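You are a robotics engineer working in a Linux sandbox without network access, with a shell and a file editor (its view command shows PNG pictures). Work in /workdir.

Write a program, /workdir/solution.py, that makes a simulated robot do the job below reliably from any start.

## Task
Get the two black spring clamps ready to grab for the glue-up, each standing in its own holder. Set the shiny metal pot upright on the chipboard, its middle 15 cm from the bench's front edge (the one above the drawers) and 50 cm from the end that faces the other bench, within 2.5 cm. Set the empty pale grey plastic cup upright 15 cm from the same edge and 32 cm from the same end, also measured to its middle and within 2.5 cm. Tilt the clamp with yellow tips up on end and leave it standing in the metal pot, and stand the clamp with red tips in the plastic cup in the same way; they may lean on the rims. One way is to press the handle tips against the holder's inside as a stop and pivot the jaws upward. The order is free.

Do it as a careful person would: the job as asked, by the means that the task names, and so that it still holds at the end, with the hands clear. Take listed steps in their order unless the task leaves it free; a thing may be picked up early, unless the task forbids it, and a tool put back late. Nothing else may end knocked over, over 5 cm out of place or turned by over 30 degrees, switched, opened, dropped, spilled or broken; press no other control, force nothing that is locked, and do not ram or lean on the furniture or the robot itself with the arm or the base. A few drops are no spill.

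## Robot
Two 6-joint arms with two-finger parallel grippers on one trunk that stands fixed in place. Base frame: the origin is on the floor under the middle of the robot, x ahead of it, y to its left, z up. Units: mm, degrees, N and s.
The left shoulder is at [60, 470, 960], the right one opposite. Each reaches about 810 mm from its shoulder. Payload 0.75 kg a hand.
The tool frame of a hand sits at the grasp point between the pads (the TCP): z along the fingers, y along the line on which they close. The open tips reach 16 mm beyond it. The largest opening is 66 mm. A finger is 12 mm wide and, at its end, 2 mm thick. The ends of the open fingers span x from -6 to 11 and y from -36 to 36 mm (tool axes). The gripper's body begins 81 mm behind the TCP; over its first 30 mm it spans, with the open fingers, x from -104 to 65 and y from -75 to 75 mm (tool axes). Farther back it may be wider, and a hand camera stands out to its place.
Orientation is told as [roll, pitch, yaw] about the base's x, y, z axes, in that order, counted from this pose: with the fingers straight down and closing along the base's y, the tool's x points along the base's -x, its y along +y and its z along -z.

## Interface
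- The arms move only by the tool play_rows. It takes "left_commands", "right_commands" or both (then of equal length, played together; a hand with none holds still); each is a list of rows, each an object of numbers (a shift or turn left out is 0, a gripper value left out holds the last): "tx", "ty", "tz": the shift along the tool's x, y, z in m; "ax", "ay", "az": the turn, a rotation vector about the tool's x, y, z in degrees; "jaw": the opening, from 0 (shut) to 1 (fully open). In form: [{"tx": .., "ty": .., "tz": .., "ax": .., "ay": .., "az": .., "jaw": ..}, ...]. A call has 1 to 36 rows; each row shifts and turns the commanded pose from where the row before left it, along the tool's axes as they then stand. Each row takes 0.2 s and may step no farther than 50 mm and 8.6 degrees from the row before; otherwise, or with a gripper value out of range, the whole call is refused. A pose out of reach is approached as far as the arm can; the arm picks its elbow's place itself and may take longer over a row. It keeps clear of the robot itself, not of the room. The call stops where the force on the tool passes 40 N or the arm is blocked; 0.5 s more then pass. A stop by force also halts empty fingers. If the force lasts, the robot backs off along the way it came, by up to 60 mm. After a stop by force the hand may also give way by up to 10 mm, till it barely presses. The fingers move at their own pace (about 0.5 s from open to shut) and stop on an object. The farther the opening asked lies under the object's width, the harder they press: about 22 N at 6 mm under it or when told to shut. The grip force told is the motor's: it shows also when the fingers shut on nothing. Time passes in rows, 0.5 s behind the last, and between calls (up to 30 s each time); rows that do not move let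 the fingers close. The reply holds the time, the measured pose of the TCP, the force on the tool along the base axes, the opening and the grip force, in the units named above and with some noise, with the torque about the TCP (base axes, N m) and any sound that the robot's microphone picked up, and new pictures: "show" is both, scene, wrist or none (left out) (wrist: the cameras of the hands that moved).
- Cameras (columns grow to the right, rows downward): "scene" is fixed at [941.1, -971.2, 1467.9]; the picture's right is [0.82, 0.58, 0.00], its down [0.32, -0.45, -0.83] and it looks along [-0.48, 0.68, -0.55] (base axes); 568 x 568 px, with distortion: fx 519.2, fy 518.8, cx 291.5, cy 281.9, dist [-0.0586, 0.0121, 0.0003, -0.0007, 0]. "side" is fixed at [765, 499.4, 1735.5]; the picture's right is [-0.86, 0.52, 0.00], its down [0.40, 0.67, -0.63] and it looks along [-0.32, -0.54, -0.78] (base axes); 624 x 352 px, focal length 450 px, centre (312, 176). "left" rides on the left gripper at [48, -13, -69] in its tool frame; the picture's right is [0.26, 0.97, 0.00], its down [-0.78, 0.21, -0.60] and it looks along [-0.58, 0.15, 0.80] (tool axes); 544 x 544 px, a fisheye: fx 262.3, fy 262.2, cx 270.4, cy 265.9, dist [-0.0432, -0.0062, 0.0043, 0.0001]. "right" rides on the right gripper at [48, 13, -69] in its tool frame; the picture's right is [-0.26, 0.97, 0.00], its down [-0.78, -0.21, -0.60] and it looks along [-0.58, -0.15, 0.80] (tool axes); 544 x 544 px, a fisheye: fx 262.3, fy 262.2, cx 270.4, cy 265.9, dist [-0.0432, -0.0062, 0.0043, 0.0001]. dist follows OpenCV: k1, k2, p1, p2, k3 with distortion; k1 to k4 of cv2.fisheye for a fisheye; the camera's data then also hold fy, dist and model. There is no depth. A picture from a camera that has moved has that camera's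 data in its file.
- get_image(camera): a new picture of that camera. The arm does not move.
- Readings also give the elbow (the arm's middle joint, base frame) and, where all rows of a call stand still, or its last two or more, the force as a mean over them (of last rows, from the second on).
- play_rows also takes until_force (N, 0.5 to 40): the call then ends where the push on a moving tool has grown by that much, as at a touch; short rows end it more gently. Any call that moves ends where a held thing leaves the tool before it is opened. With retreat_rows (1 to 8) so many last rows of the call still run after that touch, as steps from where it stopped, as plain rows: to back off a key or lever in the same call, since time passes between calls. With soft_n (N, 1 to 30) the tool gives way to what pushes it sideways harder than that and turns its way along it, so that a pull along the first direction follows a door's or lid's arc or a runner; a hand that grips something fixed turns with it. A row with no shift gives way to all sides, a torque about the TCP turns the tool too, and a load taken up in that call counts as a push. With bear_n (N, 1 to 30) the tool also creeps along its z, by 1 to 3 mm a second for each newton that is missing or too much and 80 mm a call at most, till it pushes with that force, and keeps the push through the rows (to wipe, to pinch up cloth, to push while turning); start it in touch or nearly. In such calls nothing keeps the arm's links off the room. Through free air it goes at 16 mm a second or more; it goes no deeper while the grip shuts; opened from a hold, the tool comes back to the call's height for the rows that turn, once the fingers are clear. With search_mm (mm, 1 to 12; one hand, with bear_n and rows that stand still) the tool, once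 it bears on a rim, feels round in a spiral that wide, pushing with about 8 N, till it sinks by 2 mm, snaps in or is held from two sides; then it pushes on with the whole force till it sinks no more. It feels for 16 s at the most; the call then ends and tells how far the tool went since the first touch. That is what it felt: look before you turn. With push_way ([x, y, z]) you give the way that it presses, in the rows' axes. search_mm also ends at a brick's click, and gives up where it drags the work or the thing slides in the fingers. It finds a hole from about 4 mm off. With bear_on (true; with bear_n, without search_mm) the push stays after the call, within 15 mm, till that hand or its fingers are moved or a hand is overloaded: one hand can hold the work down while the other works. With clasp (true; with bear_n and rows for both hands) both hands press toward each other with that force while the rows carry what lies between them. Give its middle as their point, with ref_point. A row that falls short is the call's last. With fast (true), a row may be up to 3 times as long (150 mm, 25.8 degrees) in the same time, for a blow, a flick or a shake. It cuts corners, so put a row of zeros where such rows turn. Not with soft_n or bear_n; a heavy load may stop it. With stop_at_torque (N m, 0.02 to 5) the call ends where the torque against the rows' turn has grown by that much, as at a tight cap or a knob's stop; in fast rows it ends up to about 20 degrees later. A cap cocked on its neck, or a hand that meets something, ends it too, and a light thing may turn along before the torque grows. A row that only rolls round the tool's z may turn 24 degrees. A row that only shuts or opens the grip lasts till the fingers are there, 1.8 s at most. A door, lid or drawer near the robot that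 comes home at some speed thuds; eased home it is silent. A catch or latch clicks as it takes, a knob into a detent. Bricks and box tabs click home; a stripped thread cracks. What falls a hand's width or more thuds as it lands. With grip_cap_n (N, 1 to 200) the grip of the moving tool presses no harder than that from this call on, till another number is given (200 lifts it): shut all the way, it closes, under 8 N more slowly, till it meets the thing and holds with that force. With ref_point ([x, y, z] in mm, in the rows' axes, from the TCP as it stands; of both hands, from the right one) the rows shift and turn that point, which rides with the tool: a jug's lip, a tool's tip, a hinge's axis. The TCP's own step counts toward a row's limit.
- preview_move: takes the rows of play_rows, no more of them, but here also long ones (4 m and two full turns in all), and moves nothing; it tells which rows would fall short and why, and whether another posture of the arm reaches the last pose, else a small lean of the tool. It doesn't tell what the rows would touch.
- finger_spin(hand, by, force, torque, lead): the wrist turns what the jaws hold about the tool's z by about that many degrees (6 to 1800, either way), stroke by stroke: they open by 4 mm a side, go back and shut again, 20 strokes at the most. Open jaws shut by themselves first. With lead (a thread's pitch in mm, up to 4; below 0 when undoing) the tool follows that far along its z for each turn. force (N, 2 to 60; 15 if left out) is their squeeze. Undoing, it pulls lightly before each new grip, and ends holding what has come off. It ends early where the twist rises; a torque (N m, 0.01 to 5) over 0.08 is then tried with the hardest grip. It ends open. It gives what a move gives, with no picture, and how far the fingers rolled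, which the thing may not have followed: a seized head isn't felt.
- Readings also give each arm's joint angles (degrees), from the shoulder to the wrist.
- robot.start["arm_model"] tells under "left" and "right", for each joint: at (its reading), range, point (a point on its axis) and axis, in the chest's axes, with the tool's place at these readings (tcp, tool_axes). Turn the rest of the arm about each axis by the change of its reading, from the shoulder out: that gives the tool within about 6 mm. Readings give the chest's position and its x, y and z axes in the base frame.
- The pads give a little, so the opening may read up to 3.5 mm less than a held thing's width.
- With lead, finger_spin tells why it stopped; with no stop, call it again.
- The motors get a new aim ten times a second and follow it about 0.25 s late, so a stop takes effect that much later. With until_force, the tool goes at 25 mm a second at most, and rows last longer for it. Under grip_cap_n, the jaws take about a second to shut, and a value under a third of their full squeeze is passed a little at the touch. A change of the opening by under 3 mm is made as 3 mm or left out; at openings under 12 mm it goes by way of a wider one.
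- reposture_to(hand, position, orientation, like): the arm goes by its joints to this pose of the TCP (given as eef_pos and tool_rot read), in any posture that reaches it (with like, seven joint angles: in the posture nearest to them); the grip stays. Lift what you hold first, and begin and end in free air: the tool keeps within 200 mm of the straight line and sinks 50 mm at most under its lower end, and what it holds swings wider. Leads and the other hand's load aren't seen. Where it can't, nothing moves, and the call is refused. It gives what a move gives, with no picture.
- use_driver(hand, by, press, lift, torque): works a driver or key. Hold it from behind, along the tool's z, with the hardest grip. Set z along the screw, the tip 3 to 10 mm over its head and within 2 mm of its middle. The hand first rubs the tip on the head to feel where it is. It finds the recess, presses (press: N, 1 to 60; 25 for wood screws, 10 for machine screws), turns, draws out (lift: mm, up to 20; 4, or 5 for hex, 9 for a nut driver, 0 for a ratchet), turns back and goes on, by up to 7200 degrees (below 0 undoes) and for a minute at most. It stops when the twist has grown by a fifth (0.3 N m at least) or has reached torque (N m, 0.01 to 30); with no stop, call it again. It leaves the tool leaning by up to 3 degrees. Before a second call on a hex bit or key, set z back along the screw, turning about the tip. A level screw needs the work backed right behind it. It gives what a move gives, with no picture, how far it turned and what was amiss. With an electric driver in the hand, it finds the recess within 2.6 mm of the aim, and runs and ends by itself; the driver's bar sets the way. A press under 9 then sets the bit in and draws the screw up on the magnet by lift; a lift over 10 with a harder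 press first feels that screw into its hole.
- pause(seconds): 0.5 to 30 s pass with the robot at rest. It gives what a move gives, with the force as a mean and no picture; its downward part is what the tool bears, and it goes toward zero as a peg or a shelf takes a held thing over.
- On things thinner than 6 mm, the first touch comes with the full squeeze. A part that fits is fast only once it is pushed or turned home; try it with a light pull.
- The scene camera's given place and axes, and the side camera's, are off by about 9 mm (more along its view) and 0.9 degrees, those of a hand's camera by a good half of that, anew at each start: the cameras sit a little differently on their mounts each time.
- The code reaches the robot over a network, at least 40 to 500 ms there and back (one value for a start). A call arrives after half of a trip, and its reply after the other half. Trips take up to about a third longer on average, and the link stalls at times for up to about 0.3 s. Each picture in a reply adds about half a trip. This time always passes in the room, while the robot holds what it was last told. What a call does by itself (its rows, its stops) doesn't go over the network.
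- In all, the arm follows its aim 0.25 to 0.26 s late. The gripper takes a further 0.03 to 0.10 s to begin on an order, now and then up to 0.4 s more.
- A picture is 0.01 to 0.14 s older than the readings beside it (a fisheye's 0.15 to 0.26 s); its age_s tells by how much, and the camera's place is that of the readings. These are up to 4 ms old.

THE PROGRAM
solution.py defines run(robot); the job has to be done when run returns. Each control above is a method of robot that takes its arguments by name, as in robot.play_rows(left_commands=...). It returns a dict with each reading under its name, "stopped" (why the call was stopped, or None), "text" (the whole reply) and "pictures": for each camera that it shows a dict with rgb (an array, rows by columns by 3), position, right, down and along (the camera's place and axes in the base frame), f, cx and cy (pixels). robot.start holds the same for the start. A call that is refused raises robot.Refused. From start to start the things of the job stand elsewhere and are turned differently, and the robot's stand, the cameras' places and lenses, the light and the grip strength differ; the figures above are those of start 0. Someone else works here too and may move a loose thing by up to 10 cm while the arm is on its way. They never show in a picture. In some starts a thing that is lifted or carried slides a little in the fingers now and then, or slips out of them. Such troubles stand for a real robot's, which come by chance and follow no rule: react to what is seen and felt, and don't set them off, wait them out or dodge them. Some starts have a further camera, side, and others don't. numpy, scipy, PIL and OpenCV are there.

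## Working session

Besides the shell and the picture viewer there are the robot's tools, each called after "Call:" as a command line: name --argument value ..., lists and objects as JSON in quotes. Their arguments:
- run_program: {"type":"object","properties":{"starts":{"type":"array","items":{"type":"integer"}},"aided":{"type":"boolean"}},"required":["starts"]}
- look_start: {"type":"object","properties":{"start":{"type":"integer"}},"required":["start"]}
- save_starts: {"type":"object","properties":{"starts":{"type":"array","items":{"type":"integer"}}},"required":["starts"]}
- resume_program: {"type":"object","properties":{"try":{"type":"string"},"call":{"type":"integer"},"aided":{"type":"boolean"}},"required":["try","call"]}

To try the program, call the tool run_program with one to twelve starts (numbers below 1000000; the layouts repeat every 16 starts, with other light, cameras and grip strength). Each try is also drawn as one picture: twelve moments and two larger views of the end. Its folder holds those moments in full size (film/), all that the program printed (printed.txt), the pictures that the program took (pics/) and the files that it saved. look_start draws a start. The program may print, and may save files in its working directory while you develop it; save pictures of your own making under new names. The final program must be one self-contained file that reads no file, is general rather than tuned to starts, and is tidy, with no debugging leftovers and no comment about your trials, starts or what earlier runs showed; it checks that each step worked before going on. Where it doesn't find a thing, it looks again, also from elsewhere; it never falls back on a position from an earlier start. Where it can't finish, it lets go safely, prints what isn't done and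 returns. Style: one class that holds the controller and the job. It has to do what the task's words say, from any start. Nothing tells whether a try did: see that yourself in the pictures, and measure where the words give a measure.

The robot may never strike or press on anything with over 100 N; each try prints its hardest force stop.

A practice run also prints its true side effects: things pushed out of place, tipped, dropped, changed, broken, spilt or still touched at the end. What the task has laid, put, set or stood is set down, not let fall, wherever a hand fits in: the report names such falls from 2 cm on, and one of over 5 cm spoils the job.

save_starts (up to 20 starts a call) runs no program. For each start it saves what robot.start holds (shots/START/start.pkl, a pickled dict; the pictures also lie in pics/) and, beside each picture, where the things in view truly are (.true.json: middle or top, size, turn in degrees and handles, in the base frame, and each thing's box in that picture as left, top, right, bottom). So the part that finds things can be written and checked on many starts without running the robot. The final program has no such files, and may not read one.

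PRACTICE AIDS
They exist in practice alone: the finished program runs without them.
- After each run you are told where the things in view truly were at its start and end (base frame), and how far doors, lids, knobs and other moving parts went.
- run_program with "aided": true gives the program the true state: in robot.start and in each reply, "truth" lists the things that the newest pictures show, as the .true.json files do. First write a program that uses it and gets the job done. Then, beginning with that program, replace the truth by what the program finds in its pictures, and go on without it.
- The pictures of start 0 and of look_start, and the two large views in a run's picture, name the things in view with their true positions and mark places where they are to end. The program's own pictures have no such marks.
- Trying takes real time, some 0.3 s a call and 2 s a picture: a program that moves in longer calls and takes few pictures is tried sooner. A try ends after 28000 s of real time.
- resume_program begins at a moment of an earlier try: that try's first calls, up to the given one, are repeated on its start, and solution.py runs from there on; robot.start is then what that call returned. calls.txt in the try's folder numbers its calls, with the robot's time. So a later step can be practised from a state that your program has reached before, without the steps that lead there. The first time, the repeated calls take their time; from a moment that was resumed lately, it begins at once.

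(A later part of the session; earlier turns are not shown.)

View /tmp/a.png

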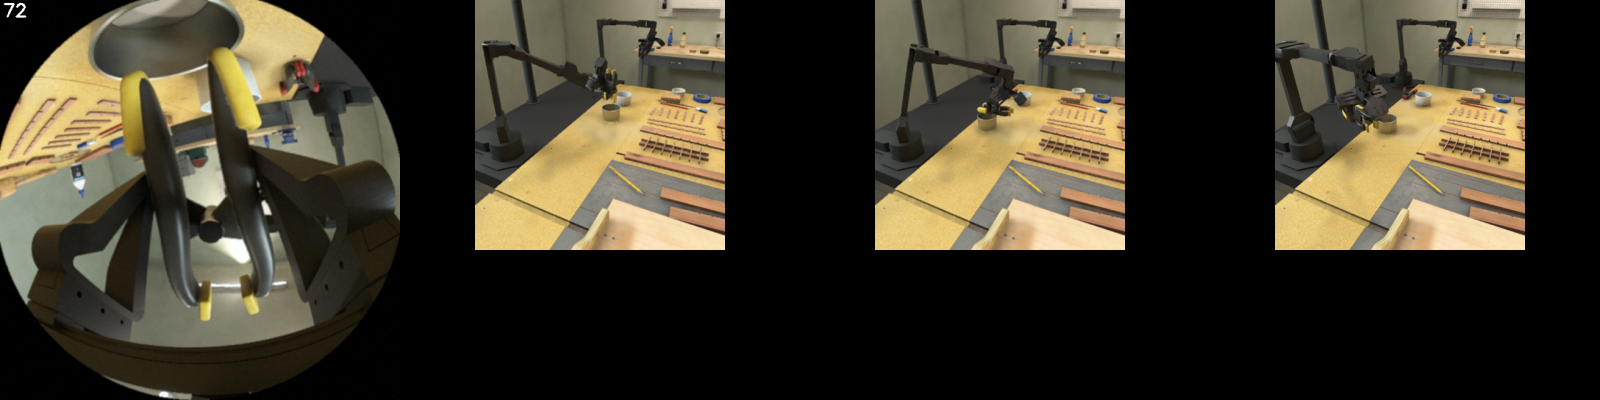

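```bash
cd /workdir; wc -l src/*.py dev/*.py solution.py; cat solution.py; cat src/10_geom.py src/20_view.py
```

```text
   99 src/10_geom.py
  268 src/20_view.py
  279 src/30_things.py
  140 src/40_arm.py
  114 src/50_plan.py
  473 src/60_job.py
   92 dev/ba.py
   33 dev/cam.py
   78 dev/ctl.py
   73 dev/fingerfit.py
   21 dev/harness.py
   25 dev/lib.py
   12 dev/pics.py
   36 dev/plantest.py
   46 dev/shapefit.py
   11 dev/summ.py
   13 dev/tr.py
    8 solution.py
 1821 total
import sys; sys.path.insert(0,'/workdir/dev')
from lib import *
from harness import Rec
def run(robot):
    r=Rec(robot); j=Job(r); r.job=j
    try: j.run()
    finally:
        r.save(); j.robot=None; j.fixed=None; j.state=None; pickle.dump(j.__dict__,open('job.pkl','wb'))
"""Set a pot and a cup at their places on the bench and stand a spring clamp in each.

The arms' readings are too rough for this, so the chipboard's grain serves as the reference: a
survey maps it, and each later picture of a hand's camera is matched to that map, which tells
where the hand truly is. Things are found by their outlines. Units are mm and degrees.
"""
from itertools import product
from types import SimpleNamespace

import cv2
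import numpy as np
from scipy.ndimage import map_coordinates
from scipy.spatial.transform import Rotation

UP = np.array([0.0, 0.0, 1.0])
BENCH_Z = 860.0


# ---------------------------------------------------------------------------------- geometry

def unit(v):
    v = np.asarray(v, float)
    return v / np.maximum(np.linalg.norm(v, axis=-1, keepdims=True), 1e-12)


def turn(vector):
    """The rotation matrix of a rotation vector in degrees."""
    return cv2.Rodrigues(np.radians(np.asarray(vector, float)))[0]


def turn_vector(matrix):
    return np.degrees(Rotation.from_matrix(matrix).as_rotvec())


def angle_between(a, b):
    return np.degrees(np.arccos(np.clip(unit(a) @ unit(b), -1, 1)))


def level(degrees):
    """The level unit vector with that heading."""
    return np.array([np.cos(np.radians(degrees)), np.sin(np.radians(degrees)), 0.0])


def heading(v):
    return np.degrees(np.arctan2(v[1], v[0]))


def at_height(p, z):
    return np.array([p[0], p[1], z], float)


def pose(position, rotation):
    matrix = np.eye(4)
    matrix[:3, :3], matrix[:3, 3] = rotation, position
    return matrix


def tool_axes(roll_pitch_yaw):
    return Rotation.from_euler('xyz', roll_pitch_yaw, degrees=True).as_matrix() @ np.diag([-1.0, 1, -1])


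def nearest_rotation(matrix):
    u, _, v = np.linalg.svd(np.asarray(matrix, float))
    return u @ v


def transform(frame, points):
    return np.asarray(points, float) @ frame[:3, :3].T + frame[:3, 3]


def nudged(frame, change):
    """The frame shifted by change[:3] and turned about its origin by change[3:], in base axes."""
    return pose(frame[:3, 3] + change[:3], turn(change[3:]) @ frame[:3, :3])


def shifted(frame, shift):
    return pose(frame[:3, 3] + shift, frame[:3, :3])


def difference(goal, frame):
    """The change that nudges frame to goal."""
    return np.r_[goal[:3, 3] - frame[:3, 3], turn_vector(goal[:3, :3] @ frame[:3, :3].T)]


def jacobian(function, x, step=1e-3):
    value = function(x)
    return value, np.stack([(function(x + step * e) - value) / step for e in np.eye(len(x))], -1)


def robust_fit(residuals, x, sigma, scale, rounds=4):
    """Gauss-Newton on residuals in pixels, heeding outliers little; x has a prior of 0 +- sigma."""
    prior = 1 / np.asarray(sigma, float) ** 2
    for _ in range(rounds):
        r, j = jacobian(residuals, x)
        weighted = j / (1 + (r[:, None] / scale) ** 2) ** 2
        x = x - np.linalg.solve(weighted.T @ j + np.diag(prior), weighted.T @ r + prior * x)
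    return x


# ----------------------------------------------------------------------------------- cameras

def make_view(name, picture):
    """A picture with its lens and its camera's frame; `given` keeps the frame as it was told."""
    axes = nearest_rotation(np.transpose([picture['right'], picture['down'], picture['along']]))
    frame = pose(picture['position'], axes)
    rgb = np.asarray(picture['rgb'], np.float32)
    view = SimpleNamespace(
        name=name, rgb=rgb, frame=frame, given=frame, fisheye=picture.get('model') == 'fisheye',
        focal=np.array([picture['f'], picture.get('fy', picture['f'])], float),
        centre=np.array([picture['cx'], picture['cy']], float),
        dist=np.array(picture.get('dist', np.zeros(5)), float), clear=np.ones(rgb.shape[:2], np.uint8))
    red, green, blue = np.moveaxis(blur(rgb, 0.7), -1, 0)
    view.looks = {'black': -red / 2, 'red': red - green, 'yellow': green - blue, 'grey': blue - green}
    if view.fisheye:
        rows, columns = np.indices(rgb.shape[:2])
        view.clear[np.hypot(columns - view.centre[0], rows - view.centre[1]) > 1.02 * view.focal[0]] = 0
    return view


def project(view, points, frame=None):
    frame = view.frame if frame is None else frame
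    x, y, z = np.moveaxis((points - frame[:3, 3]) @ frame[:3, :3], -1, 0)
    k = view.dist
    if view.fisheye:
        radius = np.maximum(np.hypot(x, y), 1e-9)
        theta = np.minimum(np.arctan2(radius, z), 1.6)
        scale = theta * np.polyval([k[3], k[2], k[1], k[0], 1], theta * theta) / radius
        x, y = x * scale, y * scale
    else:
        z = np.maximum(z, np.hypot(x, y) / 1.5 + 1e-9)
        x, y = x / z, y / z
        r2 = x * x + y * y
        scale = np.polyval([k[4], k[1], k[0], 1], r2)
        x, y = (x * scale + 2 * k[2] * x * y + k[3] * (r2 + 2 * x * x),
                y * scale + 2 * k[3] * x * y + k[2] * (r2 + 2 * y * y))
    return np.stack([x, y], -1) * view.focal + view.centre


def sample(image, pixels, order=1):
    return map_coordinates(image, [pixels[..., 1], pixels[..., 0]], order=order, mode='constant')


def blur(image, sigma):
    return cv2.GaussianBlur(image, (0, 0), sigma)


def ramp(values, low, high):
    return np.clip((values - low) / (high - low), 0, 1)


def find_edges(image, pixels, normals, reach):
    """Search along each normal for the steepest fall of the image; gives the offsets and falls."""
    offsets = np.arange(-reach - 1, reach + 1.01, 0.5)
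    profile = sample(image, pixels[:, None] + offsets[:, None] * normals[:, None])
    fall = profile[:, :-4] - profile[:, 4:]
    best = np.clip(fall.argmax(1), 1, fall.shape[1] - 2)
    before, peak, after = (fall[np.arange(len(best)), best + i] for i in (-1, 0, 1))
    fine = 0.25 * (before - after) / np.minimum(before - 2 * peak + after, -1e-6)
    return offsets[best + 2] + np.clip(fine, -0.5, 0.5), peak * (peak >= np.maximum(before, after))


# ----------------------------------------------------------------------------- the bench's map

MAP_CORNER = np.array([120.0, -760.0])
MAP_SIZE = (600, 1320)


def map_points(z, step=1):
    """The points of the map's grid on a level plane: rows run along x, columns along y."""
    rows, columns = np.mgrid[0:MAP_SIZE[0]:step, 0:MAP_SIZE[1]:step]
    return np.stack([rows + MAP_CORNER[0], columns + MAP_CORNER[1], np.full(rows.shape, z)], -1)


def overhead(view, images, z, step=1):
    """The images of a view laid on a level plane, and for each point how finely it is seen."""
    points = map_points(z, 4)
    rays = points - view.frame[:3, 3]
    detail = view.focal[0] * np.maximum(-rays[..., 2], 0) / (rays * rays).sum(-1)
    coarse = np.dstack([project(view, points), detail]).astype(np.float32)
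    rows, columns = np.mgrid[0:MAP_SIZE[0]:step, 0:MAP_SIZE[1]:step].astype(np.float32) / 4
    fine = cv2.remap(coarse, columns, rows, cv2.INTER_LINEAR, borderMode=cv2.BORDER_REPLICATE)
    laid = [cv2.remap(image.astype(np.float32), fine[..., 0], fine[..., 1], cv2.INTER_LINEAR)
            for image in [*images, view.clear]]
    return (*laid[:-1], fine[..., 2] * (laid[-1] > 0.99))


def chipboard(view):
    """Which pixels have the chipboard's colour."""
    red, green, blue = np.moveaxis(blur(view.rgb, 1.0), -1, 0)
    yellowness = (green - blue) * (green > 0.68 * red)
    typical = np.percentile(np.r_[yellowness[yellowness > 30], 60], 70)
    return yellowness > 0.42 * typical


def grain(view):
    """The chipboard's grain as seen from above, in even contrast, and the weight of each point."""
    board = cv2.erode(chipboard(view).astype(np.uint8), np.ones((7, 7), np.uint8))
    shade, board, detail = overhead(view, [np.log(view.rgb[..., 2] + view.rgb[..., 1] / 2 + 10), board], BENCH_Z)
    valid = ((board > 0.99) & (detail > 0.08)).astype(np.float32)

    def mean(image, sigma):
        return blur(image * valid, sigma) / (blur(valid, sigma) + 1e-4)

    band = mean(shade, 1) - mean(shade, 4)
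    return valid * band / (np.sqrt(mean(band * band, 8)) + 0.002), valid * np.minimum(detail, 1.5) ** 2


def match_grain(first, second, reach, step=28, half=22):
    """Points of the bench in one map of grain, and where they lie in another."""
    (a, weight_a), (b, weight_b) = first, second
    cover = cv2.blur((weight_a > 0).astype(np.float32), (2 * half,) * 2) * \
        cv2.blur((weight_b > 0).astype(np.float32), (2 * half,) * 2)
    b = np.pad(b, reach)
    pairs = []
    for i, j in half + step * np.argwhere(cover[half:-half:step, half:-half:step] > 0.5):
        score = cv2.matchTemplate(b[i - half:i + half + 2 * reach, j - half:j + half + 2 * reach],
                                  a[i - half:i + half, j - half:j + half], cv2.TM_CCORR)
        p, q = np.unravel_index(score.argmax(), score.shape)
        peak = score[p, q]
        if peak < 0.15 * cover[i, j] * (2 * half) ** 2 or not (0 < p < 2 * reach and 0 < q < 2 * reach):
            continue
        fine = [0.5 * (low - high) / min(low - 2 * peak + high, -1e-6)
                for low, high in ((score[p - 1, q], score[p + 1, q]), (score[p, q - 1], score[p, q + 1]))]
        score[max(p - 3, 0):p + 4, max(q - 3, 0):q + 4] = 0
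        if score.max() < 0.8 * peak:
            pairs.append([[i, j], [i + p + fine[0] - reach, j + q + fine[1] - reach]])
    pairs = np.reshape(pairs, (-1, 2, 2)) + MAP_CORNER - 0.5
    return np.concatenate([pairs, np.full((len(pairs), 2, 1), BENCH_Z)], -1).transpose(1, 0, 2)


def bearings(frame, points):
    return unit(points - frame[:3, 3]) @ frame[:3, :3]


def on_bench(frame, directions):
    rays = directions @ frame[:3, :3].T
    return frame[:3, 3] + rays * (BENCH_Z - frame[2, 3]) / rays[:, 2:]


def adjust_views(views, covariance):
    """Move the views' frames, within the covariance of their errors, till they agree on the grain.

    Gives for each view how many matches bear it out."""
    prior = np.linalg.inv(covariance)
    x = np.concatenate([difference(v.frame, v.given) for v in views])
    support = np.zeros(len(views))
    for reach, scales in ((50, (30, 15, 8, 4, 2, 2)), (12, (3, 1.5, 1)), (5, (1, 1))):
        grains = [grain(view) for view in views]
        links = []
        for i, j in zip(*np.triu_indices(len(views), 1)):
            here, there = match_grain(grains[i], grains[j], reach, step=40)
            if len(here) >= 4:
                links.append((i, j, bearings(views[i].frame, here), bearings(views[j].frame, there)))
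        for scale in scales:
            matrix, gradient, support = prior.copy(), prior @ x, np.zeros(len(views))
            for i, j, seen_i, seen_j in links:
                def misses(change):
                    a, b = nudged(views[i].given, change[:6]), nudged(views[j].given, change[6:])
                    return np.c_[(bearings(a, on_bench(b, seen_j)) - seen_i) * views[i].focal[0],
                                 (bearings(b, on_bench(a, seen_i)) - seen_j) * views[j].focal[0]] / 2

                index = np.r_[6 * i:6 * i + 6, 6 * j:6 * j + 6]
                r, slope = jacobian(misses, x[index])
                miss = np.linalg.norm(r, axis=1)
                weighted = slope / (1 + (miss[:, None, None] / scale) ** 2) ** 2
                matrix[np.ix_(index, index)] += np.einsum('nki,nkj->ij', weighted, slope)
                gradient[index] += np.einsum('nki,nk->i', weighted, r)
                support[[i, j]] += (miss < 1).sum()
            x = x - np.linalg.solve(matrix, gradient)
        for view, change in zip(views, x.reshape(-1, 6)):
            view.frame = nudged(view.given, change)
    return support


def register(view, bench_map):
    """Correct a view's frame by the map of the grain. Tells whether that succeeded."""
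    guess, x = view.frame, np.zeros(6)
    for reach, scales in ((36, (20, 10, 5, 2)), (8, (3, 1)), (4, (1,))):
        here, there = match_grain(grain(view), bench_map, reach, step=20)
        seen = bearings(view.frame, here)

        def misses(change):
            return (bearings(nudged(guess, change), there) - seen).ravel() * view.focal[0]

        for scale in scales:
            x = robust_fit(misses, x, [10, 10, 10, 3, 3, 3], scale, rounds=3)
        view.frame = nudged(guess, x)
    good = np.linalg.norm(misses(x).reshape(-1, 3), axis=1) < 1.2
    view.stat = (int(good.sum()), len(good), x.round(1))
    if good.sum() < 12 or good.mean() < 0.6:
        view.frame = guess
        return False
    return True


def merge_grain(bench_map, view):
    (old, old_weight), (new, weight) = bench_map, grain(view)
    return (old * old_weight + new * weight) / (old_weight + weight + 1e-6), old_weight + weight


# ----------------------------------------------------------------------------------- fingers

# The outlines of the right hand's open fingers as its camera sees them, in the tool's frame.
# The left hand is its mirror image.
FINGERS = np.array([[[14.6, 40.3, -4.2], [9.3, 33.2, 17.4], [-0.8, 33, 16.9], [-4.9, 33, -24.5]],
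                    [[-6.5, -33, -10.3], [-0.8, -33, 16.9], [9.3, -33.2, 17.4], [14.9, -41.1, -6.8]]])
OPENING = 66.0


def finger_outlines(hand, opening):
    outlines = FINGERS - np.array([1, -1])[:, None, None] * [0, (OPENING - opening) / 2, 0]
    return outlines if hand == 'right' else outlines[::-1, ::-1] * [1, -1, 1]


def fit_mount(views, nominal, opening):
    """Where a hand's camera truly sits in the tool's frame, from the fingers in its pictures."""
    view = views[0]
    darkness = -blur(np.mean([v.rgb[..., 0] for v in views], 0), 0.8)
    outlines = finger_outlines(view.name, opening)
    starts, spans = outlines[:, :-1].reshape(-1, 3), np.diff(outlines, axis=1).reshape(-1, 3)
    counts = (np.linalg.norm(spans, axis=1) / 2.2).astype(int)
    along = np.repeat(spans, counts, 0)
    points = np.repeat(starts, counts, 0) + along * np.concatenate([np.linspace(0.12, 0.88, n) for n in counts])[:, None]

    def outline(change):
        frame = nudged(nominal, change)
        pixels = project(view, points, frame)
        tangents = unit(project(view, points + 0.01 * along, frame) - pixels)
        return pixels, tangents[:, ::-1] * [-1, 1]

    shifts = np.mgrid[-56:57:2, -40:41:2].reshape(2, -1).T[:, None, ::-1]
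    best = (-np.inf, None)
    for depth in range(-20, 21, 2):
        pixels, normals = outline(np.r_[nominal[:3, 2] * depth, 0, 0, 0])
        fall = sample(darkness, pixels + shifts - 3 * normals, 0) - sample(darkness, pixels + shifts + 3 * normals, 0)
        score = np.clip(fall, -50, 80).sum(1)
        if score.max() > best[0]:
            best = score.max(), pixels + shifts[score.argmax()]
    sigma = [6, 6, 6, 0.4, 0.4, 0.4]
    x = robust_fit(lambda change: (outline(change)[0] - best[1]).ravel(), np.zeros(6), sigma, 100)
    for reach in (6, 4, 2, 2):
        pixels, normals = outline(x)
        offsets, falls = find_edges(darkness, pixels, normals, reach)
        edges = pixels + offsets[:, None] * normals

        def misses(change):
            return ((outline(change)[0] - edges) * normals).sum(1) * (falls > 12) * 2

        x = robust_fit(misses, x, sigma, reach)
    found = (falls > 12) & (np.abs(misses(x)) < 2)
    return nudged(nominal, x) if found.mean() > 0.6 else None


def mask_fingers(view, mount, opening):
    """Mark as not clear what the fingers hide in a hand's picture."""
    for outline in finger_outlines(view.name, opening):
        if outline[0, 0] < outline[-1, 0]:
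            outline = outline[::-1]
        top, tip, corner, heel = project(view, outline, mount)
        outward = np.sign(outline[0, 1])
        knuckle = project(view, outline[0] + [9, 22 * outward, -22], mount)
        far = [corner + 600 * unit(heel - corner), [272 + 600 * outward, 900], knuckle + 600 * unit(knuckle - top)]
        polygon = np.int32([knuckle, top, tip, corner, heel, *far])
        cv2.fillPoly(view.clear, [polygon], 0)
        cv2.polylines(view.clear, [polygon], True, 0, 8)
```

```bash
cd /workdir; cat src/30_things.py
```

```text
# ------------------------------------------------------------------------------------ things
# A shape is a list of convex pieces, each a look and its corners in the thing's own frame.
# A holder's frame lies in the middle of its foot. A clamp's lies in its pivot, with x toward the
# jaws and z along the pivot's bolt.

HOLDERS, CLAMPS = ('pot', 'cup'), ('yellow', 'red')
HOLDER_RADIUS, HOLDER_HEIGHT, HOLDER_WALL, HOLDER_FLOOR = 44.8, 60.0, 2.6, 4.0
CLAMP_HALF_THICKNESS, JAW_END, HANDLE_END = 13.0, 67.5, -86.0
# Cross-sections along a lever and along its coloured sleeve: x, y, half width, half thickness.
LEVER = [(-82.5, 37, 3.4, 9), (-60, 30.5, 5.5, 10.8), (-40, 26.8, 7.7, 11.4), (-20, 22.7, 7.9, 11.7),
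         (0, 20.4, 7.5, 11.7), (20, 20, 7.2, 11.4), (35, 19.2, 6.5, 11.3), (46, 16.2, 6.1, 11.3),
         (55, 11.8, 5.7, 9.5), (59.7, 10.8, 2, 5)]
SLEEVE = [(-86.2, 39.7, 4, 4), (-83.4, 39.8, 6.2, 8.4), (-76.3, 39.5, 6.9, 12.5), (-38.6, 37.4, 5.2, 11.5)]
PADS = (48.3, JAW_END, 6.8, 10.5)
WEB = (11, 14, 5)


def ring(radius, z, count=36):
    return np.array([radius * level(a) + z * UP for a in np.arange(count) * 360 / count])


def clamp_shape(tips):
    circle = ring(1, 0, 12)
    rounded = np.sign(circle) * np.abs(circle) ** 0.7

    def sections(rows, side):
        return np.array([[x, side * y + width * c, thickness * s]
                         for x, y, width, thickness in rows for c, s, _ in rounded])

    pieces = [(None, np.vstack([ring(7, -13, 12), ring(7, 13, 12)]))]
    for side in (-1, 1):
        pieces.append((tips, np.array([[x, side * y, z * PADS[3]]
                                       for x in PADS[:2] for y in (0.1, PADS[2]) for z in (-1, 1)])))
        pieces += [('black', sections(LEVER[i:i + 2], side)) for i in range(len(LEVER) - 1)]
        pieces.append((tips, sections(SLEEVE, side)))
        pieces.append((None, np.array([[x * a, side * y, z * WEB[2]] for x, y in ((5, 0), WEB[:2])
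                                       for a in (-1, 1) for z in (-1, 1)])))
    return pieces


# The pot's outside mirrors the chipboard, so only its mouth stands out.
SHAPES = {'pot': [('grey', ring(HOLDER_RADIUS, HOLDER_HEIGHT))],
          'cup': [('grey', np.vstack([ring(HOLDER_RADIUS, HOLDER_HEIGHT), ring(HOLDER_RADIUS, 2)]))],
          'yellow': clamp_shape('yellow'), 'red': clamp_shape('red')}


def make_thing(name, frame, squeeze=0.0, share=0.0, marks=0):
    """squeeze is the angle by which a clamp's handles are pressed together. marks counts the points
    of the outline that were in view when it was fitted, and share tells how many were borne out."""
    return SimpleNamespace(name=name, frame=frame, squeeze=squeeze, share=share, marks=marks)


def squeezed(points, angle):
    x, y, z = np.transpose(points)
    half = np.radians(angle / 2) * np.sign(y)
    return np.stack([x * np.cos(half) - y * np.sin(half), x * np.sin(half) + y * np.cos(half), z], -1)


def placed(thing, points):
    """Where these points of the thing's shape are in the base frame."""
    return transform(thing.frame, squeezed(points, thing.squeeze))


def silhouette(view, thing):
    """The thing's mask in a view, and the corners on the outline of each of its pieces."""
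    mask, hulls = np.zeros_like(view.clear), []
    for _, corners in SHAPES[thing.name]:
        pixels = np.clip(project(view, placed(thing, corners)), -2000, 2000)
        hull = cv2.convexHull(pixels.astype(np.float32), returnPoints=False)[:, 0]
        cv2.fillConvexPoly(mask, np.int32(pixels[hull] * 16), 1, shift=4)
        hulls.append((corners[hull], pixels[hull]))
    return mask, hulls


def mask_thing(view, thing):
    """Mark as not clear what a thing hides in a view."""
    view.clear[cv2.dilate(silhouette(view, thing)[0], np.ones((9, 9), np.uint8)) > 0] = 0


def outline(view, thing, holder):
    """Points on the thing's visible outline (own frame), their outward normals and their looks."""
    mask, hulls = silhouette(view, thing)
    points, normals, looks = [np.zeros((0, 3))], [np.zeros((0, 2))], []
    for (look, _), (corners, pixels) in zip(SHAPES[thing.name], hulls):
        if look is None:
            continue
        sides = np.roll(pixels, -1, 0) - pixels
        ends = np.r_[0, np.cumsum(np.linalg.norm(sides, axis=1))]
        place = np.interp(np.arange(1, ends[-1], 4), ends, np.arange(len(ends)))
        index = place.astype(int)
        points.append(corners[index] + (place - index)[:, None] * (np.roll(corners, -1, 0) - corners)[index])
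        normals.append(unit(sides[index])[:, ::-1] * [1, -1])
        looks += [look] * len(index)
    points, normals, looks = np.vstack(points), np.vstack(normals), np.array(looks)
    pixels = project(view, placed(thing, points))
    seen = sample(mask, pixels + 2.5 * normals, 0) == 0
    for offset in (-3, 3):
        seen &= sample(view.clear, pixels + offset * normals, 0) > 0
    if holder is not None:
        seen &= ~behind_wall(view, placed(thing, points), holder)
    return points[seen], normals[seen], looks[seen]


def behind_wall(view, points, holder):
    """Which points in an upright holder its wall hides."""
    rim = holder.frame[:3, 3] + HOLDER_HEIGHT * UP
    rays = view.frame[:3, 3] - points
    crossing = points + rays * (rim[2] - points[:, 2:]) / rays[:, 2:]
    return (points[:, 2] < rim[2]) & (np.linalg.norm(crossing - rim, axis=1) > HOLDER_RADIUS - 5)


def fit_shape(views, guess, sigma, reaches=(10, 6, 4, 2.5), holder=None):
    """Fit a thing to its outline in the views; it may stand in a holder.

    sigma tells how far it may be off the guess: three shifts, three turns and the squeeze."""
    def changed(change):
        return make_thing(guess.name, nudged(guess.frame, change[:6]), guess.squeeze + change[6])

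    x = np.zeros(7)
    for reach in reaches:
        thing, marks = changed(x), []
        for view in views:
            points, normals, looks = outline(view, thing, holder)
            pixels = project(view, placed(thing, points))
            offsets, falls = np.zeros((2, len(points)))
            for look in set(looks):
                these = looks == look
                offsets[these], falls[these] = find_edges(view.looks[look], pixels[these], normals[these], reach)
            marks.append((view, points, pixels + offsets[:, None] * normals, normals, falls > 7))

        def misses(change):
            moved = changed(change)
            return np.concatenate([((project(view, placed(moved, points)) - edges) * normals).sum(1) * found
                                   for view, points, edges, normals, found in marks])

        x = robust_fit(misses, x, sigma, 0.7 * reach, rounds=3)
    agrees = np.concatenate([mark[-1] for mark in marks]) & (np.abs(misses(x)) < 1.5)
    thing = changed(x)
    thing.share, thing.marks = agrees.sum() / max(len(agrees), 50), len(agrees)
    return thing


def colour_inside(views, points):
    """The median colour at these points, as a share of the chipboard's brightest channel."""
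    colours = [np.zeros((0, 3))]
    for view in views:
        pixels = project(view, points)
        pixels = np.int32(pixels[sample(view.clear, pixels, 0) > 0].round())
        colours.append(view.rgb[pixels[:, 1], pixels[:, 0]] / board_colour(view).max())
    colours = np.vstack(colours)
    return np.median(colours, 0) if len(colours) else np.ones(3)


def board_colour(view):
    board = view.rgb[chipboard(view) & (view.clear > 0)]
    return np.median(board, 0) if len(board) > 100 else np.array([200.0, 170, 95])


def kind_of(views, name, frame):
    """Which of the two clamps or holders lies at this frame, by its colour."""
    if name in HOLDERS:
        colours = [colour_inside([view], transform(frame, ring(HOLDER_RADIUS - 8, HOLDER_HEIGHT))) for view in views]
        return 'cup' if np.median([c[2] for c in colours if c.min() < 1] or [1]) > 0.55 else 'pot'
    sleeves = [[x, y, 0] for x in range(-76, -42, 4) for y in (-40.5, 40.5)] + [[x, 0, 0] for x in range(55, 66, 2)]
    red, green, _ = colour_inside(views, transform(frame, sleeves))
    return 'red' if green < 0.62 * red else 'yellow'


def fused(views, image_of, z, bench=None):
    """The views' images (0 to 1) on a level plane, as -1 to 1; 0 where none shows it well."""
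    total, weights = 0, 1e-4
    for view in views:
        laid, detail = overhead(view, [image_of(view)], z, 2)
        rays = map_points(z, 2) - view.frame[:3, 3]
        weight = np.minimum(detail, 1) * unit(rays)[..., 2] ** 4
        if bench is not None:
            weight *= bench_margin(bench, view.frame[:3, 3] + rays * (BENCH_Z - view.frame[2, 3]) / rays[..., 2:]) > 3
        total, weights = total + weight * (2 * laid - 1), weights + weight
    return np.float32(total / weights)


def peaks(score, count, floor):
    """The places (on the map's coarse grid) of the best scores, some way apart."""
    score, found = score.copy(), []
    while len(found) < count and score.max() > floor:
        i, j = np.unravel_index(score.argmax(), score.shape)
        found.append((i, j))
        score[max(i - 20, 0):i + 21, max(j - 20, 0):j + 21] = -np.inf
    return found


def holder_guesses(views):
    """Frames where a grey disc of a holder's size stands out at the height of its rim."""
    def greyness(view):
        _, green, blue = board_colour(view)
        smooth = blur(view.rgb, 1) + 5
        return ramp((smooth[..., 2] / smooth[..., 1] - blue / green) / (1 - blue / green), 0.3, 0.6)

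    radius = 2 * np.hypot(*np.mgrid[-28:29, -28:29])
    inside, outside = np.abs(radius - HOLDER_RADIUS + 10) < 8, np.abs(radius - HOLDER_RADIUS - 6) < 4
    pattern = np.float32(inside / inside.sum() - outside / outside.sum()) / 2
    score = cv2.filter2D(fused(views, greyness, BENCH_Z + HOLDER_HEIGHT), -1, pattern)
    return [pose(map_points(BENCH_Z, 2)[peak], np.eye(3)) for peak in peaks(score, 5, 0.2)]


def clamp_guesses(views, bench):
    """Frames where a dark V of a clamp's shape lies on the bench."""
    def darkness(view):
        return ramp(view.rgb[..., 0] / board_colour(view)[0], 0.62, 0.42)

    dark = fused(views, darkness, BENCH_Z + CLAMP_HALF_THICKNESS, bench)
    yaws, scores = np.arange(0, 360, 6), []
    for yaw in yaws:
        body, whole = np.zeros((2, 111, 111), np.uint8)
        for look, corners in SHAPES['red']:
            polygon = cv2.convexHull(np.int32((corners @ turn(yaw * UP).T)[:, 1::-1] / 2 + 55.5))
            cv2.fillConvexPoly(whole, polygon, 1)
            if look == 'black':
                cv2.fillConvexPoly(body, polygon, 1)
        around = cv2.dilate(whole, np.ones((11, 11), np.uint8)) - cv2.dilate(whole, np.ones((3, 3), np.uint8))
        scores.append(cv2.filter2D(dark, -1, np.float32(body / body.sum() - around / around.sum()) / 2))
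    scores = np.array(scores)
    return [pose(map_points(BENCH_Z + CLAMP_HALF_THICKNESS, 2)[peak], turn(yaws[scores[:, peak[0], peak[1]].argmax()] * UP))
            for peak in peaks(scores.max(0), 4, 0.25)]


# -------------------------------------------------------------------------- the bench's edges
# The bench's frame lies in the corner of its front edge and the end that faces the other bench,
# with x away from the robot; the top lies at x > 0 and y < 0.

def bench_margin(bench, points):
    """How far points lie inside the bench's front edge and end."""
    local = transform(np.linalg.inv(bench), points)
    return np.minimum(local[..., 0], -local[..., 1])


def fit_line(along, across):
    """The line across = offset + slope * along that most points lie on, and how many do."""
    best = np.zeros(len(along), bool)
    for slope in np.arange(-0.2, 0.2, 0.004):
        offsets = across - slope * along
        near = np.abs(offsets[:, None] - offsets) < 2
        if len(near) and near.sum(1).max() > best.sum():
            best = near[near.sum(1).argmax()]
    if best.sum() < 15:
        return None
    return np.polyfit(along[best], across[best], 1)[::-1]


def find_bench(views):
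    """The bench's frame, from where the chipboard's colour ends. None if an edge isn't seen.

    A camera beyond an edge sees the bench's side too, so only those over the top count for it."""
    marks = {0: [], 1: []}
    grid = map_points(BENCH_Z)
    for view in views:
        board, detail = overhead(view, [chipboard(view)], BENCH_Z)
        for axis, outward in ((0, -1), (1, 1)):
            step = np.float32(np.repeat([outward, -outward], 24) / 24)
            kernel = step[:, None] if axis == 0 else step[None, :]
            fall = cv2.filter2D(board, -1, kernel)
            usable = (cv2.blur(np.float32(detail > 0.15), kernel.shape[::-1]) > 0.99) & \
                (outward * (grid[..., axis] - view.frame[axis, 3]) > -5)
            crest = (fall > 0.85) & (fall >= cv2.dilate(fall, np.ones(kernel.shape, np.uint8))) & usable
            crest[(slice(None),) * (1 - axis) + (np.arange(MAP_SIZE[1 - axis]) % 6 > 0,)] = False
            marks[axis].append(grid[crest][:, :2] - 0.5 * np.eye(2)[axis])
    front, end = np.vstack(marks[0]), np.vstack(marks[1])
    front_line = fit_line(front[:, 1], front[:, 0])
    if front_line is None:
        return None
    axes = turn(-np.degrees(np.arctan(front_line[1])) * UP)
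    depth, sideways = ((np.c_[end, np.zeros(len(end))] - [front_line[0], 0, 0]) @ axes).T[:2]
    sideways = sideways[(depth > 0) & (depth < 450)]
    near = np.abs(sideways[:, None] - sideways) < 2
    if not len(near) or near.sum(1).max() < 15:
        return None
    return pose([front_line[0], 0, BENCH_Z] + axes[:, 1] * sideways[near[near.sum(1).argmax()]].mean(), axes)
```

```bash
cd /workdir; cat src/40_arm.py src/50_plan.py
```

```text
# -------------------------------------------------------------------------------------- arms

JOINTS = [0, 1, 3, 4, 5, 6]
# How far the joints, and the arm's foot as a whole, may truly be from where they are read.
OFFSET_SIGMA = np.array([0.6, 0.6, 0.6, 1.5, 3, 3, 2, 2, 4, 0.1, 0.1, 0.2])
LOOK_SIGMA = np.array([1, 1, 1, 0.25, 0.25, 0.25])
# A joint only moves when its aim leads it by enough to overcome its friction.
LEAST_LEAD, MOST_LEAD = np.array([0.1, 0.7, 0.25, 0.2, 0.2, 0.2]), np.array([0.8, 2, 1.3, 1.5, 1.2, 1.3])


def make_arm(start, hand):
    model = start['arm_model'][hand]
    chest = pose(start['chest position'], nearest_rotation(np.transpose(start['chest axes'])))
    points = transform(chest, model['point'])[JOINTS]
    arm = SimpleNamespace(
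        name=hand, side=1 if hand == 'left' else -1, at=np.array(model['at'])[JOINTS],
        limits=np.array(model['range'])[JOINTS].T, points=points, shoulder=points[1],
        axes=unit(np.array(model['axis'])[JOINTS] @ chest[:3, :3].T),
        tool=chest @ pose(model['tcp'], nearest_rotation(np.transpose(model['tool_axes']))),
        command=pose(start[hand + '_eef_pos'], tool_axes(start[hand + '_tool_rot'])),
        aim=np.array(start[hand + '_joint angles'], float)[JOINTS],
        mount=None, offsets=np.zeros(12), looks=[], load=None, parked=False)
    # With all joints at zero the arm points straight up, and each axis lies along y or z.
    tool, points, axes = forward(arm, np.zeros(6))
    arm.links = np.diff([*points[[1, 2, 4]], tool[:3, 3]], axis=0)
    arm.signs = np.sign(axes.sum(1))
    return arm


def forward(arm, joints):
    """The tool's frame at these joint angles, and a point on and the axis of each joint."""
    chain, points, axes = np.eye(4), [], []
    for point, axis, change in zip(arm.points, arm.axes, joints - arm.at):
        points.append(transform(chain, point))
        axes.append(chain[:3, :3] @ axis)
        rotation = turn(axis * change)
        chain = chain @ pose(point - rotation @ point, rotation)
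    return chain @ arm.tool, np.array(points), np.array(axes)


def joint_effects(points, axes, point):
    """How a frame at this point moves for one degree of each joint."""
    return np.r_[np.radians(np.cross(axes, point - points)).T, axes.T]


def offset_effects(arm, joints, point):
    """How a frame at this point moves for each of the arm's offsets."""
    _, points, axes = forward(arm, joints)
    foot = joint_effects(np.tile(arm.shoulder, (3, 1)), np.eye(3), point)
    return np.c_[joint_effects(points, axes, point), np.eye(6)[:, :3], foot]


def foot_frame(arm):
    rotation = turn(arm.offsets[9:])
    return pose(arm.shoulder - rotation @ arm.shoulder + arm.offsets[6:9], rotation)


def true_frame(arm, joints):
    """Where the tool truly is when the joints read so."""
    return foot_frame(arm) @ forward(arm, joints + arm.offsets[:6])[0]


def inverse(arm, goal):
    """The joint readings that truly put the tool at the goal, elbow up; None if it is too far."""
    goal = np.linalg.inv(foot_frame(arm)) @ goal
    upper, fore, hand = np.linalg.norm(arm.links, axis=1)
    wrist = goal[:3, 3] - hand * goal[:3, 2] - arm.shoulder
    span = np.linalg.norm(wrist)
    if not 0.2 < span / (upper + fore) < 0.99:
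        return None
    bend = np.degrees(np.arccos((span ** 2 - upper ** 2 - fore ** 2) / (2 * upper * fore)))
    rise = np.degrees(np.arccos((span ** 2 + upper ** 2 - fore ** 2) / (2 * upper * span)))
    crook = angle_between(arm.links[0], UP)
    joints = [heading(wrist), angle_between(wrist, UP) - rise - crook, bend + crook]
    rest = (turn(joints[0] * UP) @ turn([0, joints[1] + joints[2], 0])).T @ goal[:3, :3]
    joints += [heading(rest[:, 2]), angle_between(rest[:, 2], UP), heading(rest[2] * [-1, 1, 1])]
    return arm.signs * joints - arm.offsets[:6]


def freedom(arm, joints):
    """How many degrees the posture is from the joints' ends and from a stretched wrist or elbow."""
    if joints is None:
        return -np.inf
    return min(*(joints - arm.limits[0]), *(arm.limits[1] - joints), joints[4] - 12, joints[2] - 25)


def learn_offsets(arm, joints, seen):
    """Refit the arm's offsets with one more sight of the tool's true frame; the newest counts most."""
    arm.looks.append((joints, seen))
    for _ in range(2):
        matrix = np.diag(1 / OFFSET_SIGMA ** 2)
        gradient = matrix @ arm.offsets
        for age, (then, frame) in enumerate(reversed(arm.looks[-12:])):
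            sigma = LOOK_SIGMA * (0.3 if age == 0 else 1.5)
            effects = offset_effects(arm, then, frame[:3, 3]) / sigma[:, None]
            matrix += effects.T @ effects
            gradient -= effects.T @ (difference(frame, true_frame(arm, then)) / sigma)
        arm.offsets = arm.offsets - np.linalg.solve(matrix, gradient)


def line(start, goal, step=20, turn_step=6):
    """Frames along the straight way to the goal, the start left out."""
    change = difference(goal, start)
    count = int(max(1, np.ceil(np.linalg.norm(change[:3]) / step), np.ceil(np.linalg.norm(change[3:]) / turn_step)))
    return [nudged(start, change * (i + 1) / count) for i in range(count)]


def joint_path(arm, frames):
    """The joint angles along these frames; None where one is out of reach or the wrist would whirl."""
    path = [inverse(arm, frame) for frame in frames]
    if min(freedom(arm, joints) for joints in path) < 0 or np.abs(np.diff(path, axis=0)).max(initial=0) > 30:
        return None


def sweep(start, goal, step=4):
    """Joint angles along the even way from one posture to another, the start left out."""
    count = int(max(1, np.ceil(np.linalg.norm((goal - start) * [1.3, 1.3, 1, 0.6, 0.7, 0.6]) / step)))
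    return [start + (goal - start) * (i + 1) / count for i in range(count)]


def hand_axes(pointing, closing):
    """The tool's axes with the fingers pointing so and closing along that line."""
    z = unit(pointing)
    y = unit(closing - (closing @ z) * z)
    return np.c_[np.cross(y, z), y, z]


def rows_along(start, frames):
    """The rows of play_rows that take the command from start through the frames."""
    rows = []
    for goal in frames:
        for frame in line(start, goal, 48, 8):
            step = np.linalg.inv(start) @ frame
            rows.append(dict(zip(('tx', 'ty', 'tz', 'ax', 'ay', 'az'),
                                 map(float, [*step[:3, 3] / 1000, *turn_vector(step[:3, :3])]))))
            start = frame
    return rows




# ---------------------------------------------------------------------------------- planning
# Whatever may be in the way is a set of upright posts: x, y, radius and the height of the top.

CLEAR_STRIP = 310.0
CLAMP_SPINE = np.array([[x, side * np.interp(x, [-80, -40, 0, 35, 62], [39, 32, 20, 19, 4]), 0]
                        for x in np.linspace(-78, 60, 10) for side in (-1, 1)])
PAD = np.array([4.0, 0, 9])


def hand_hull():
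    """Points on the open hand in the tool's frame, without the last 12 mm of the fingers."""
    sections = (((-3, 12), (33, 39), 5), ((-6, 17), (33, 46), -15), ((-8, 24), (43, 63), -35), ((-12, 28), (48, 75), -58))
    fingers = [[x, side * y, z] for xs, ys, z in sections for x in xs for y in ys for side in (-1, 1)]
    camera = [[x, y, -55] for x in (33, 63) for y in (-28, 0, 28)]
    body = [[x, y, z] for x in np.linspace(-104, 65, 6) for y in np.linspace(-75, 75, 9) for z in (-81, -111)]
    return np.vstack([fingers, camera, body, ring(50, -160, 8), ring(45, -200, 8)])


HAND = hand_hull()


def hull_of(thing):
    """Points on a thing, in the base frame."""
    if thing.name in HOLDERS:
        return placed(thing, np.vstack([ring(HOLDER_RADIUS, z, 16) for z in (0, HOLDER_HEIGHT)]))
    return placed(thing, np.vstack([CLAMP_SPINE * [1.1, 1.18, 0] + z * CLAMP_HALF_THICKNESS * UP for z in (-1, 1)]))


def posts_of(thing):
    if thing.name in HOLDERS:
        x, y, z = thing.frame[:3, 3]
        return [[x, y, HOLDER_RADIUS, z + HOLDER_HEIGHT]]
    return [[x, y, 11, z + CLAMP_HALF_THICKNESS] for x, y, z in placed(thing, CLAMP_SPINE)]


def clearance(points, posts):
    points = np.reshape(points, (-1, 1, 3))
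    gap = np.hypot(points[..., 0] - posts[:, 0], points[..., 1] - posts[:, 1]) - posts[:, 2]
    rise = points[..., 2] - posts[:, 3]
    return np.where((gap > 0) & (rise > 0), np.hypot(gap, rise), np.maximum(gap, rise)).min()


def room(arm, frames, posts):
    """The least margin, in mm or degrees, that the hand and its joints have at these frames."""
    least = 15.0
    for frame in frames:
        least = min(least, freedom(arm, inverse(arm, frame)), clearance(transform(frame, HAND), posts))
        if least < 0:
            break
    return least


def route(arm, joints, goal, hull, posts, margin, straight=False):
    """Joint angles to the goal: up as far as needed, across and down. None if there is no such way.

    A straight way keeps a load level."""
    start = true_frame(arm, joints)
    lifts = (0, 15, 30, 45, 65, 90, 120, 160)
    for first, last in sorted(product(lifts, lifts), key=lambda pair: max(pair) + 1.5 * pair[0] + pair[1]):
        a, b = shifted(start, first * UP), shifted(goal, last * UP)
        if min(clearance(transform(frame, hull), posts) for frame in (a, b)) < margin:
            continue
        up, down = joint_path(arm, line(start, a)) if first else [joints], joint_path(arm, [b, *line(b, goal)])
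        if up is None or down is None:
            continue
        across = joint_path(arm, [a, *line(a, b, 15, 4)]) if straight else sweep(up[-1], down[0])
        if across is not None and all(clearance(transform(true_frame(arm, q), hull), posts) >= margin for q in across):
            return [*up, *across, *down]
    return None


def make_grasp(point, pointing, closing, slide=0.0, cost=0.0):
    """A grasp in a thing's frame. The fingers come down `slide` mm farther along its x."""
    axes = hand_axes(pointing, closing)
    return SimpleNamespace(frame=pose(point - axes @ PAD, axes), slide=slide, cost=cost)


def stations(frame, grasp):
    """The tool's frames on the way to a grasp: high above, close above, down beside it, and on it."""
    entry = frame @ shifted(grasp.frame, [grasp.slide, 0, 0])
    return shifted(entry, 70 * UP), shifted(entry, 34 * UP), entry, frame @ grasp.frame


def wall_grasps():
    """A holder is too wide for the hand, so the fingers pinch its wall."""
    return [make_grasp((HOLDER_RADIUS - HOLDER_WALL / 2) * level(place) + (HOLDER_HEIGHT - 16) * UP,
                       turn(lean * level(place)) @ -UP, side * level(place), cost=abs(lean) / 15)
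            for place, side, lean in product(range(0, 360, 30), (-1, 1), (-20, 0, 20))]


def squeezing_grasps():
    """A clamp's handles only fit into a holder when pressed together, so it is gripped as far
    behind the pivot as the fingers open. They lean, so as to point down still when it is on end."""
    return [make_grasp(np.array([-27.0, 0, 0]), turn([0, lean, 0]) @ -UP, np.array([0, 1.0, 0]), 29, abs(lean - 29) / 3)
            for lean in (21, 25, 29, 33)]


def plain_grasps():
    """Grasps that serve to shift a lying clamp."""
    return [make_grasp(np.array([x, 0, 0]), turn([0, lean, 0]) @ -UP, np.array([0, side, 0]), cost=(abs(lean) + x) / 10)
            for x, side, lean in product((0.0, 15.0, 30.0), (-1.0, 1.0), (-20, 0, 20))]


def standing_frame(holder, facing, lift=0.0):
    """The frame of a clamp that stands jaws up in a holder, with its top side facing that heading."""
    face = level(facing)
    return pose(holder.frame[:3, 3] + (HOLDER_FLOOR - HANDLE_END + lift) * UP, np.c_[UP, np.cross(face, UP), face])


def stands_in(clamp, holder):
    foot = transform(clamp.frame, [HANDLE_END, 0, 0]) - holder.frame[:3, 3]
    return angle_between(clamp.frame[:3, 0], UP) < 25 and np.hypot(*foot[:2]) < 20 and foot[2] < 20
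```

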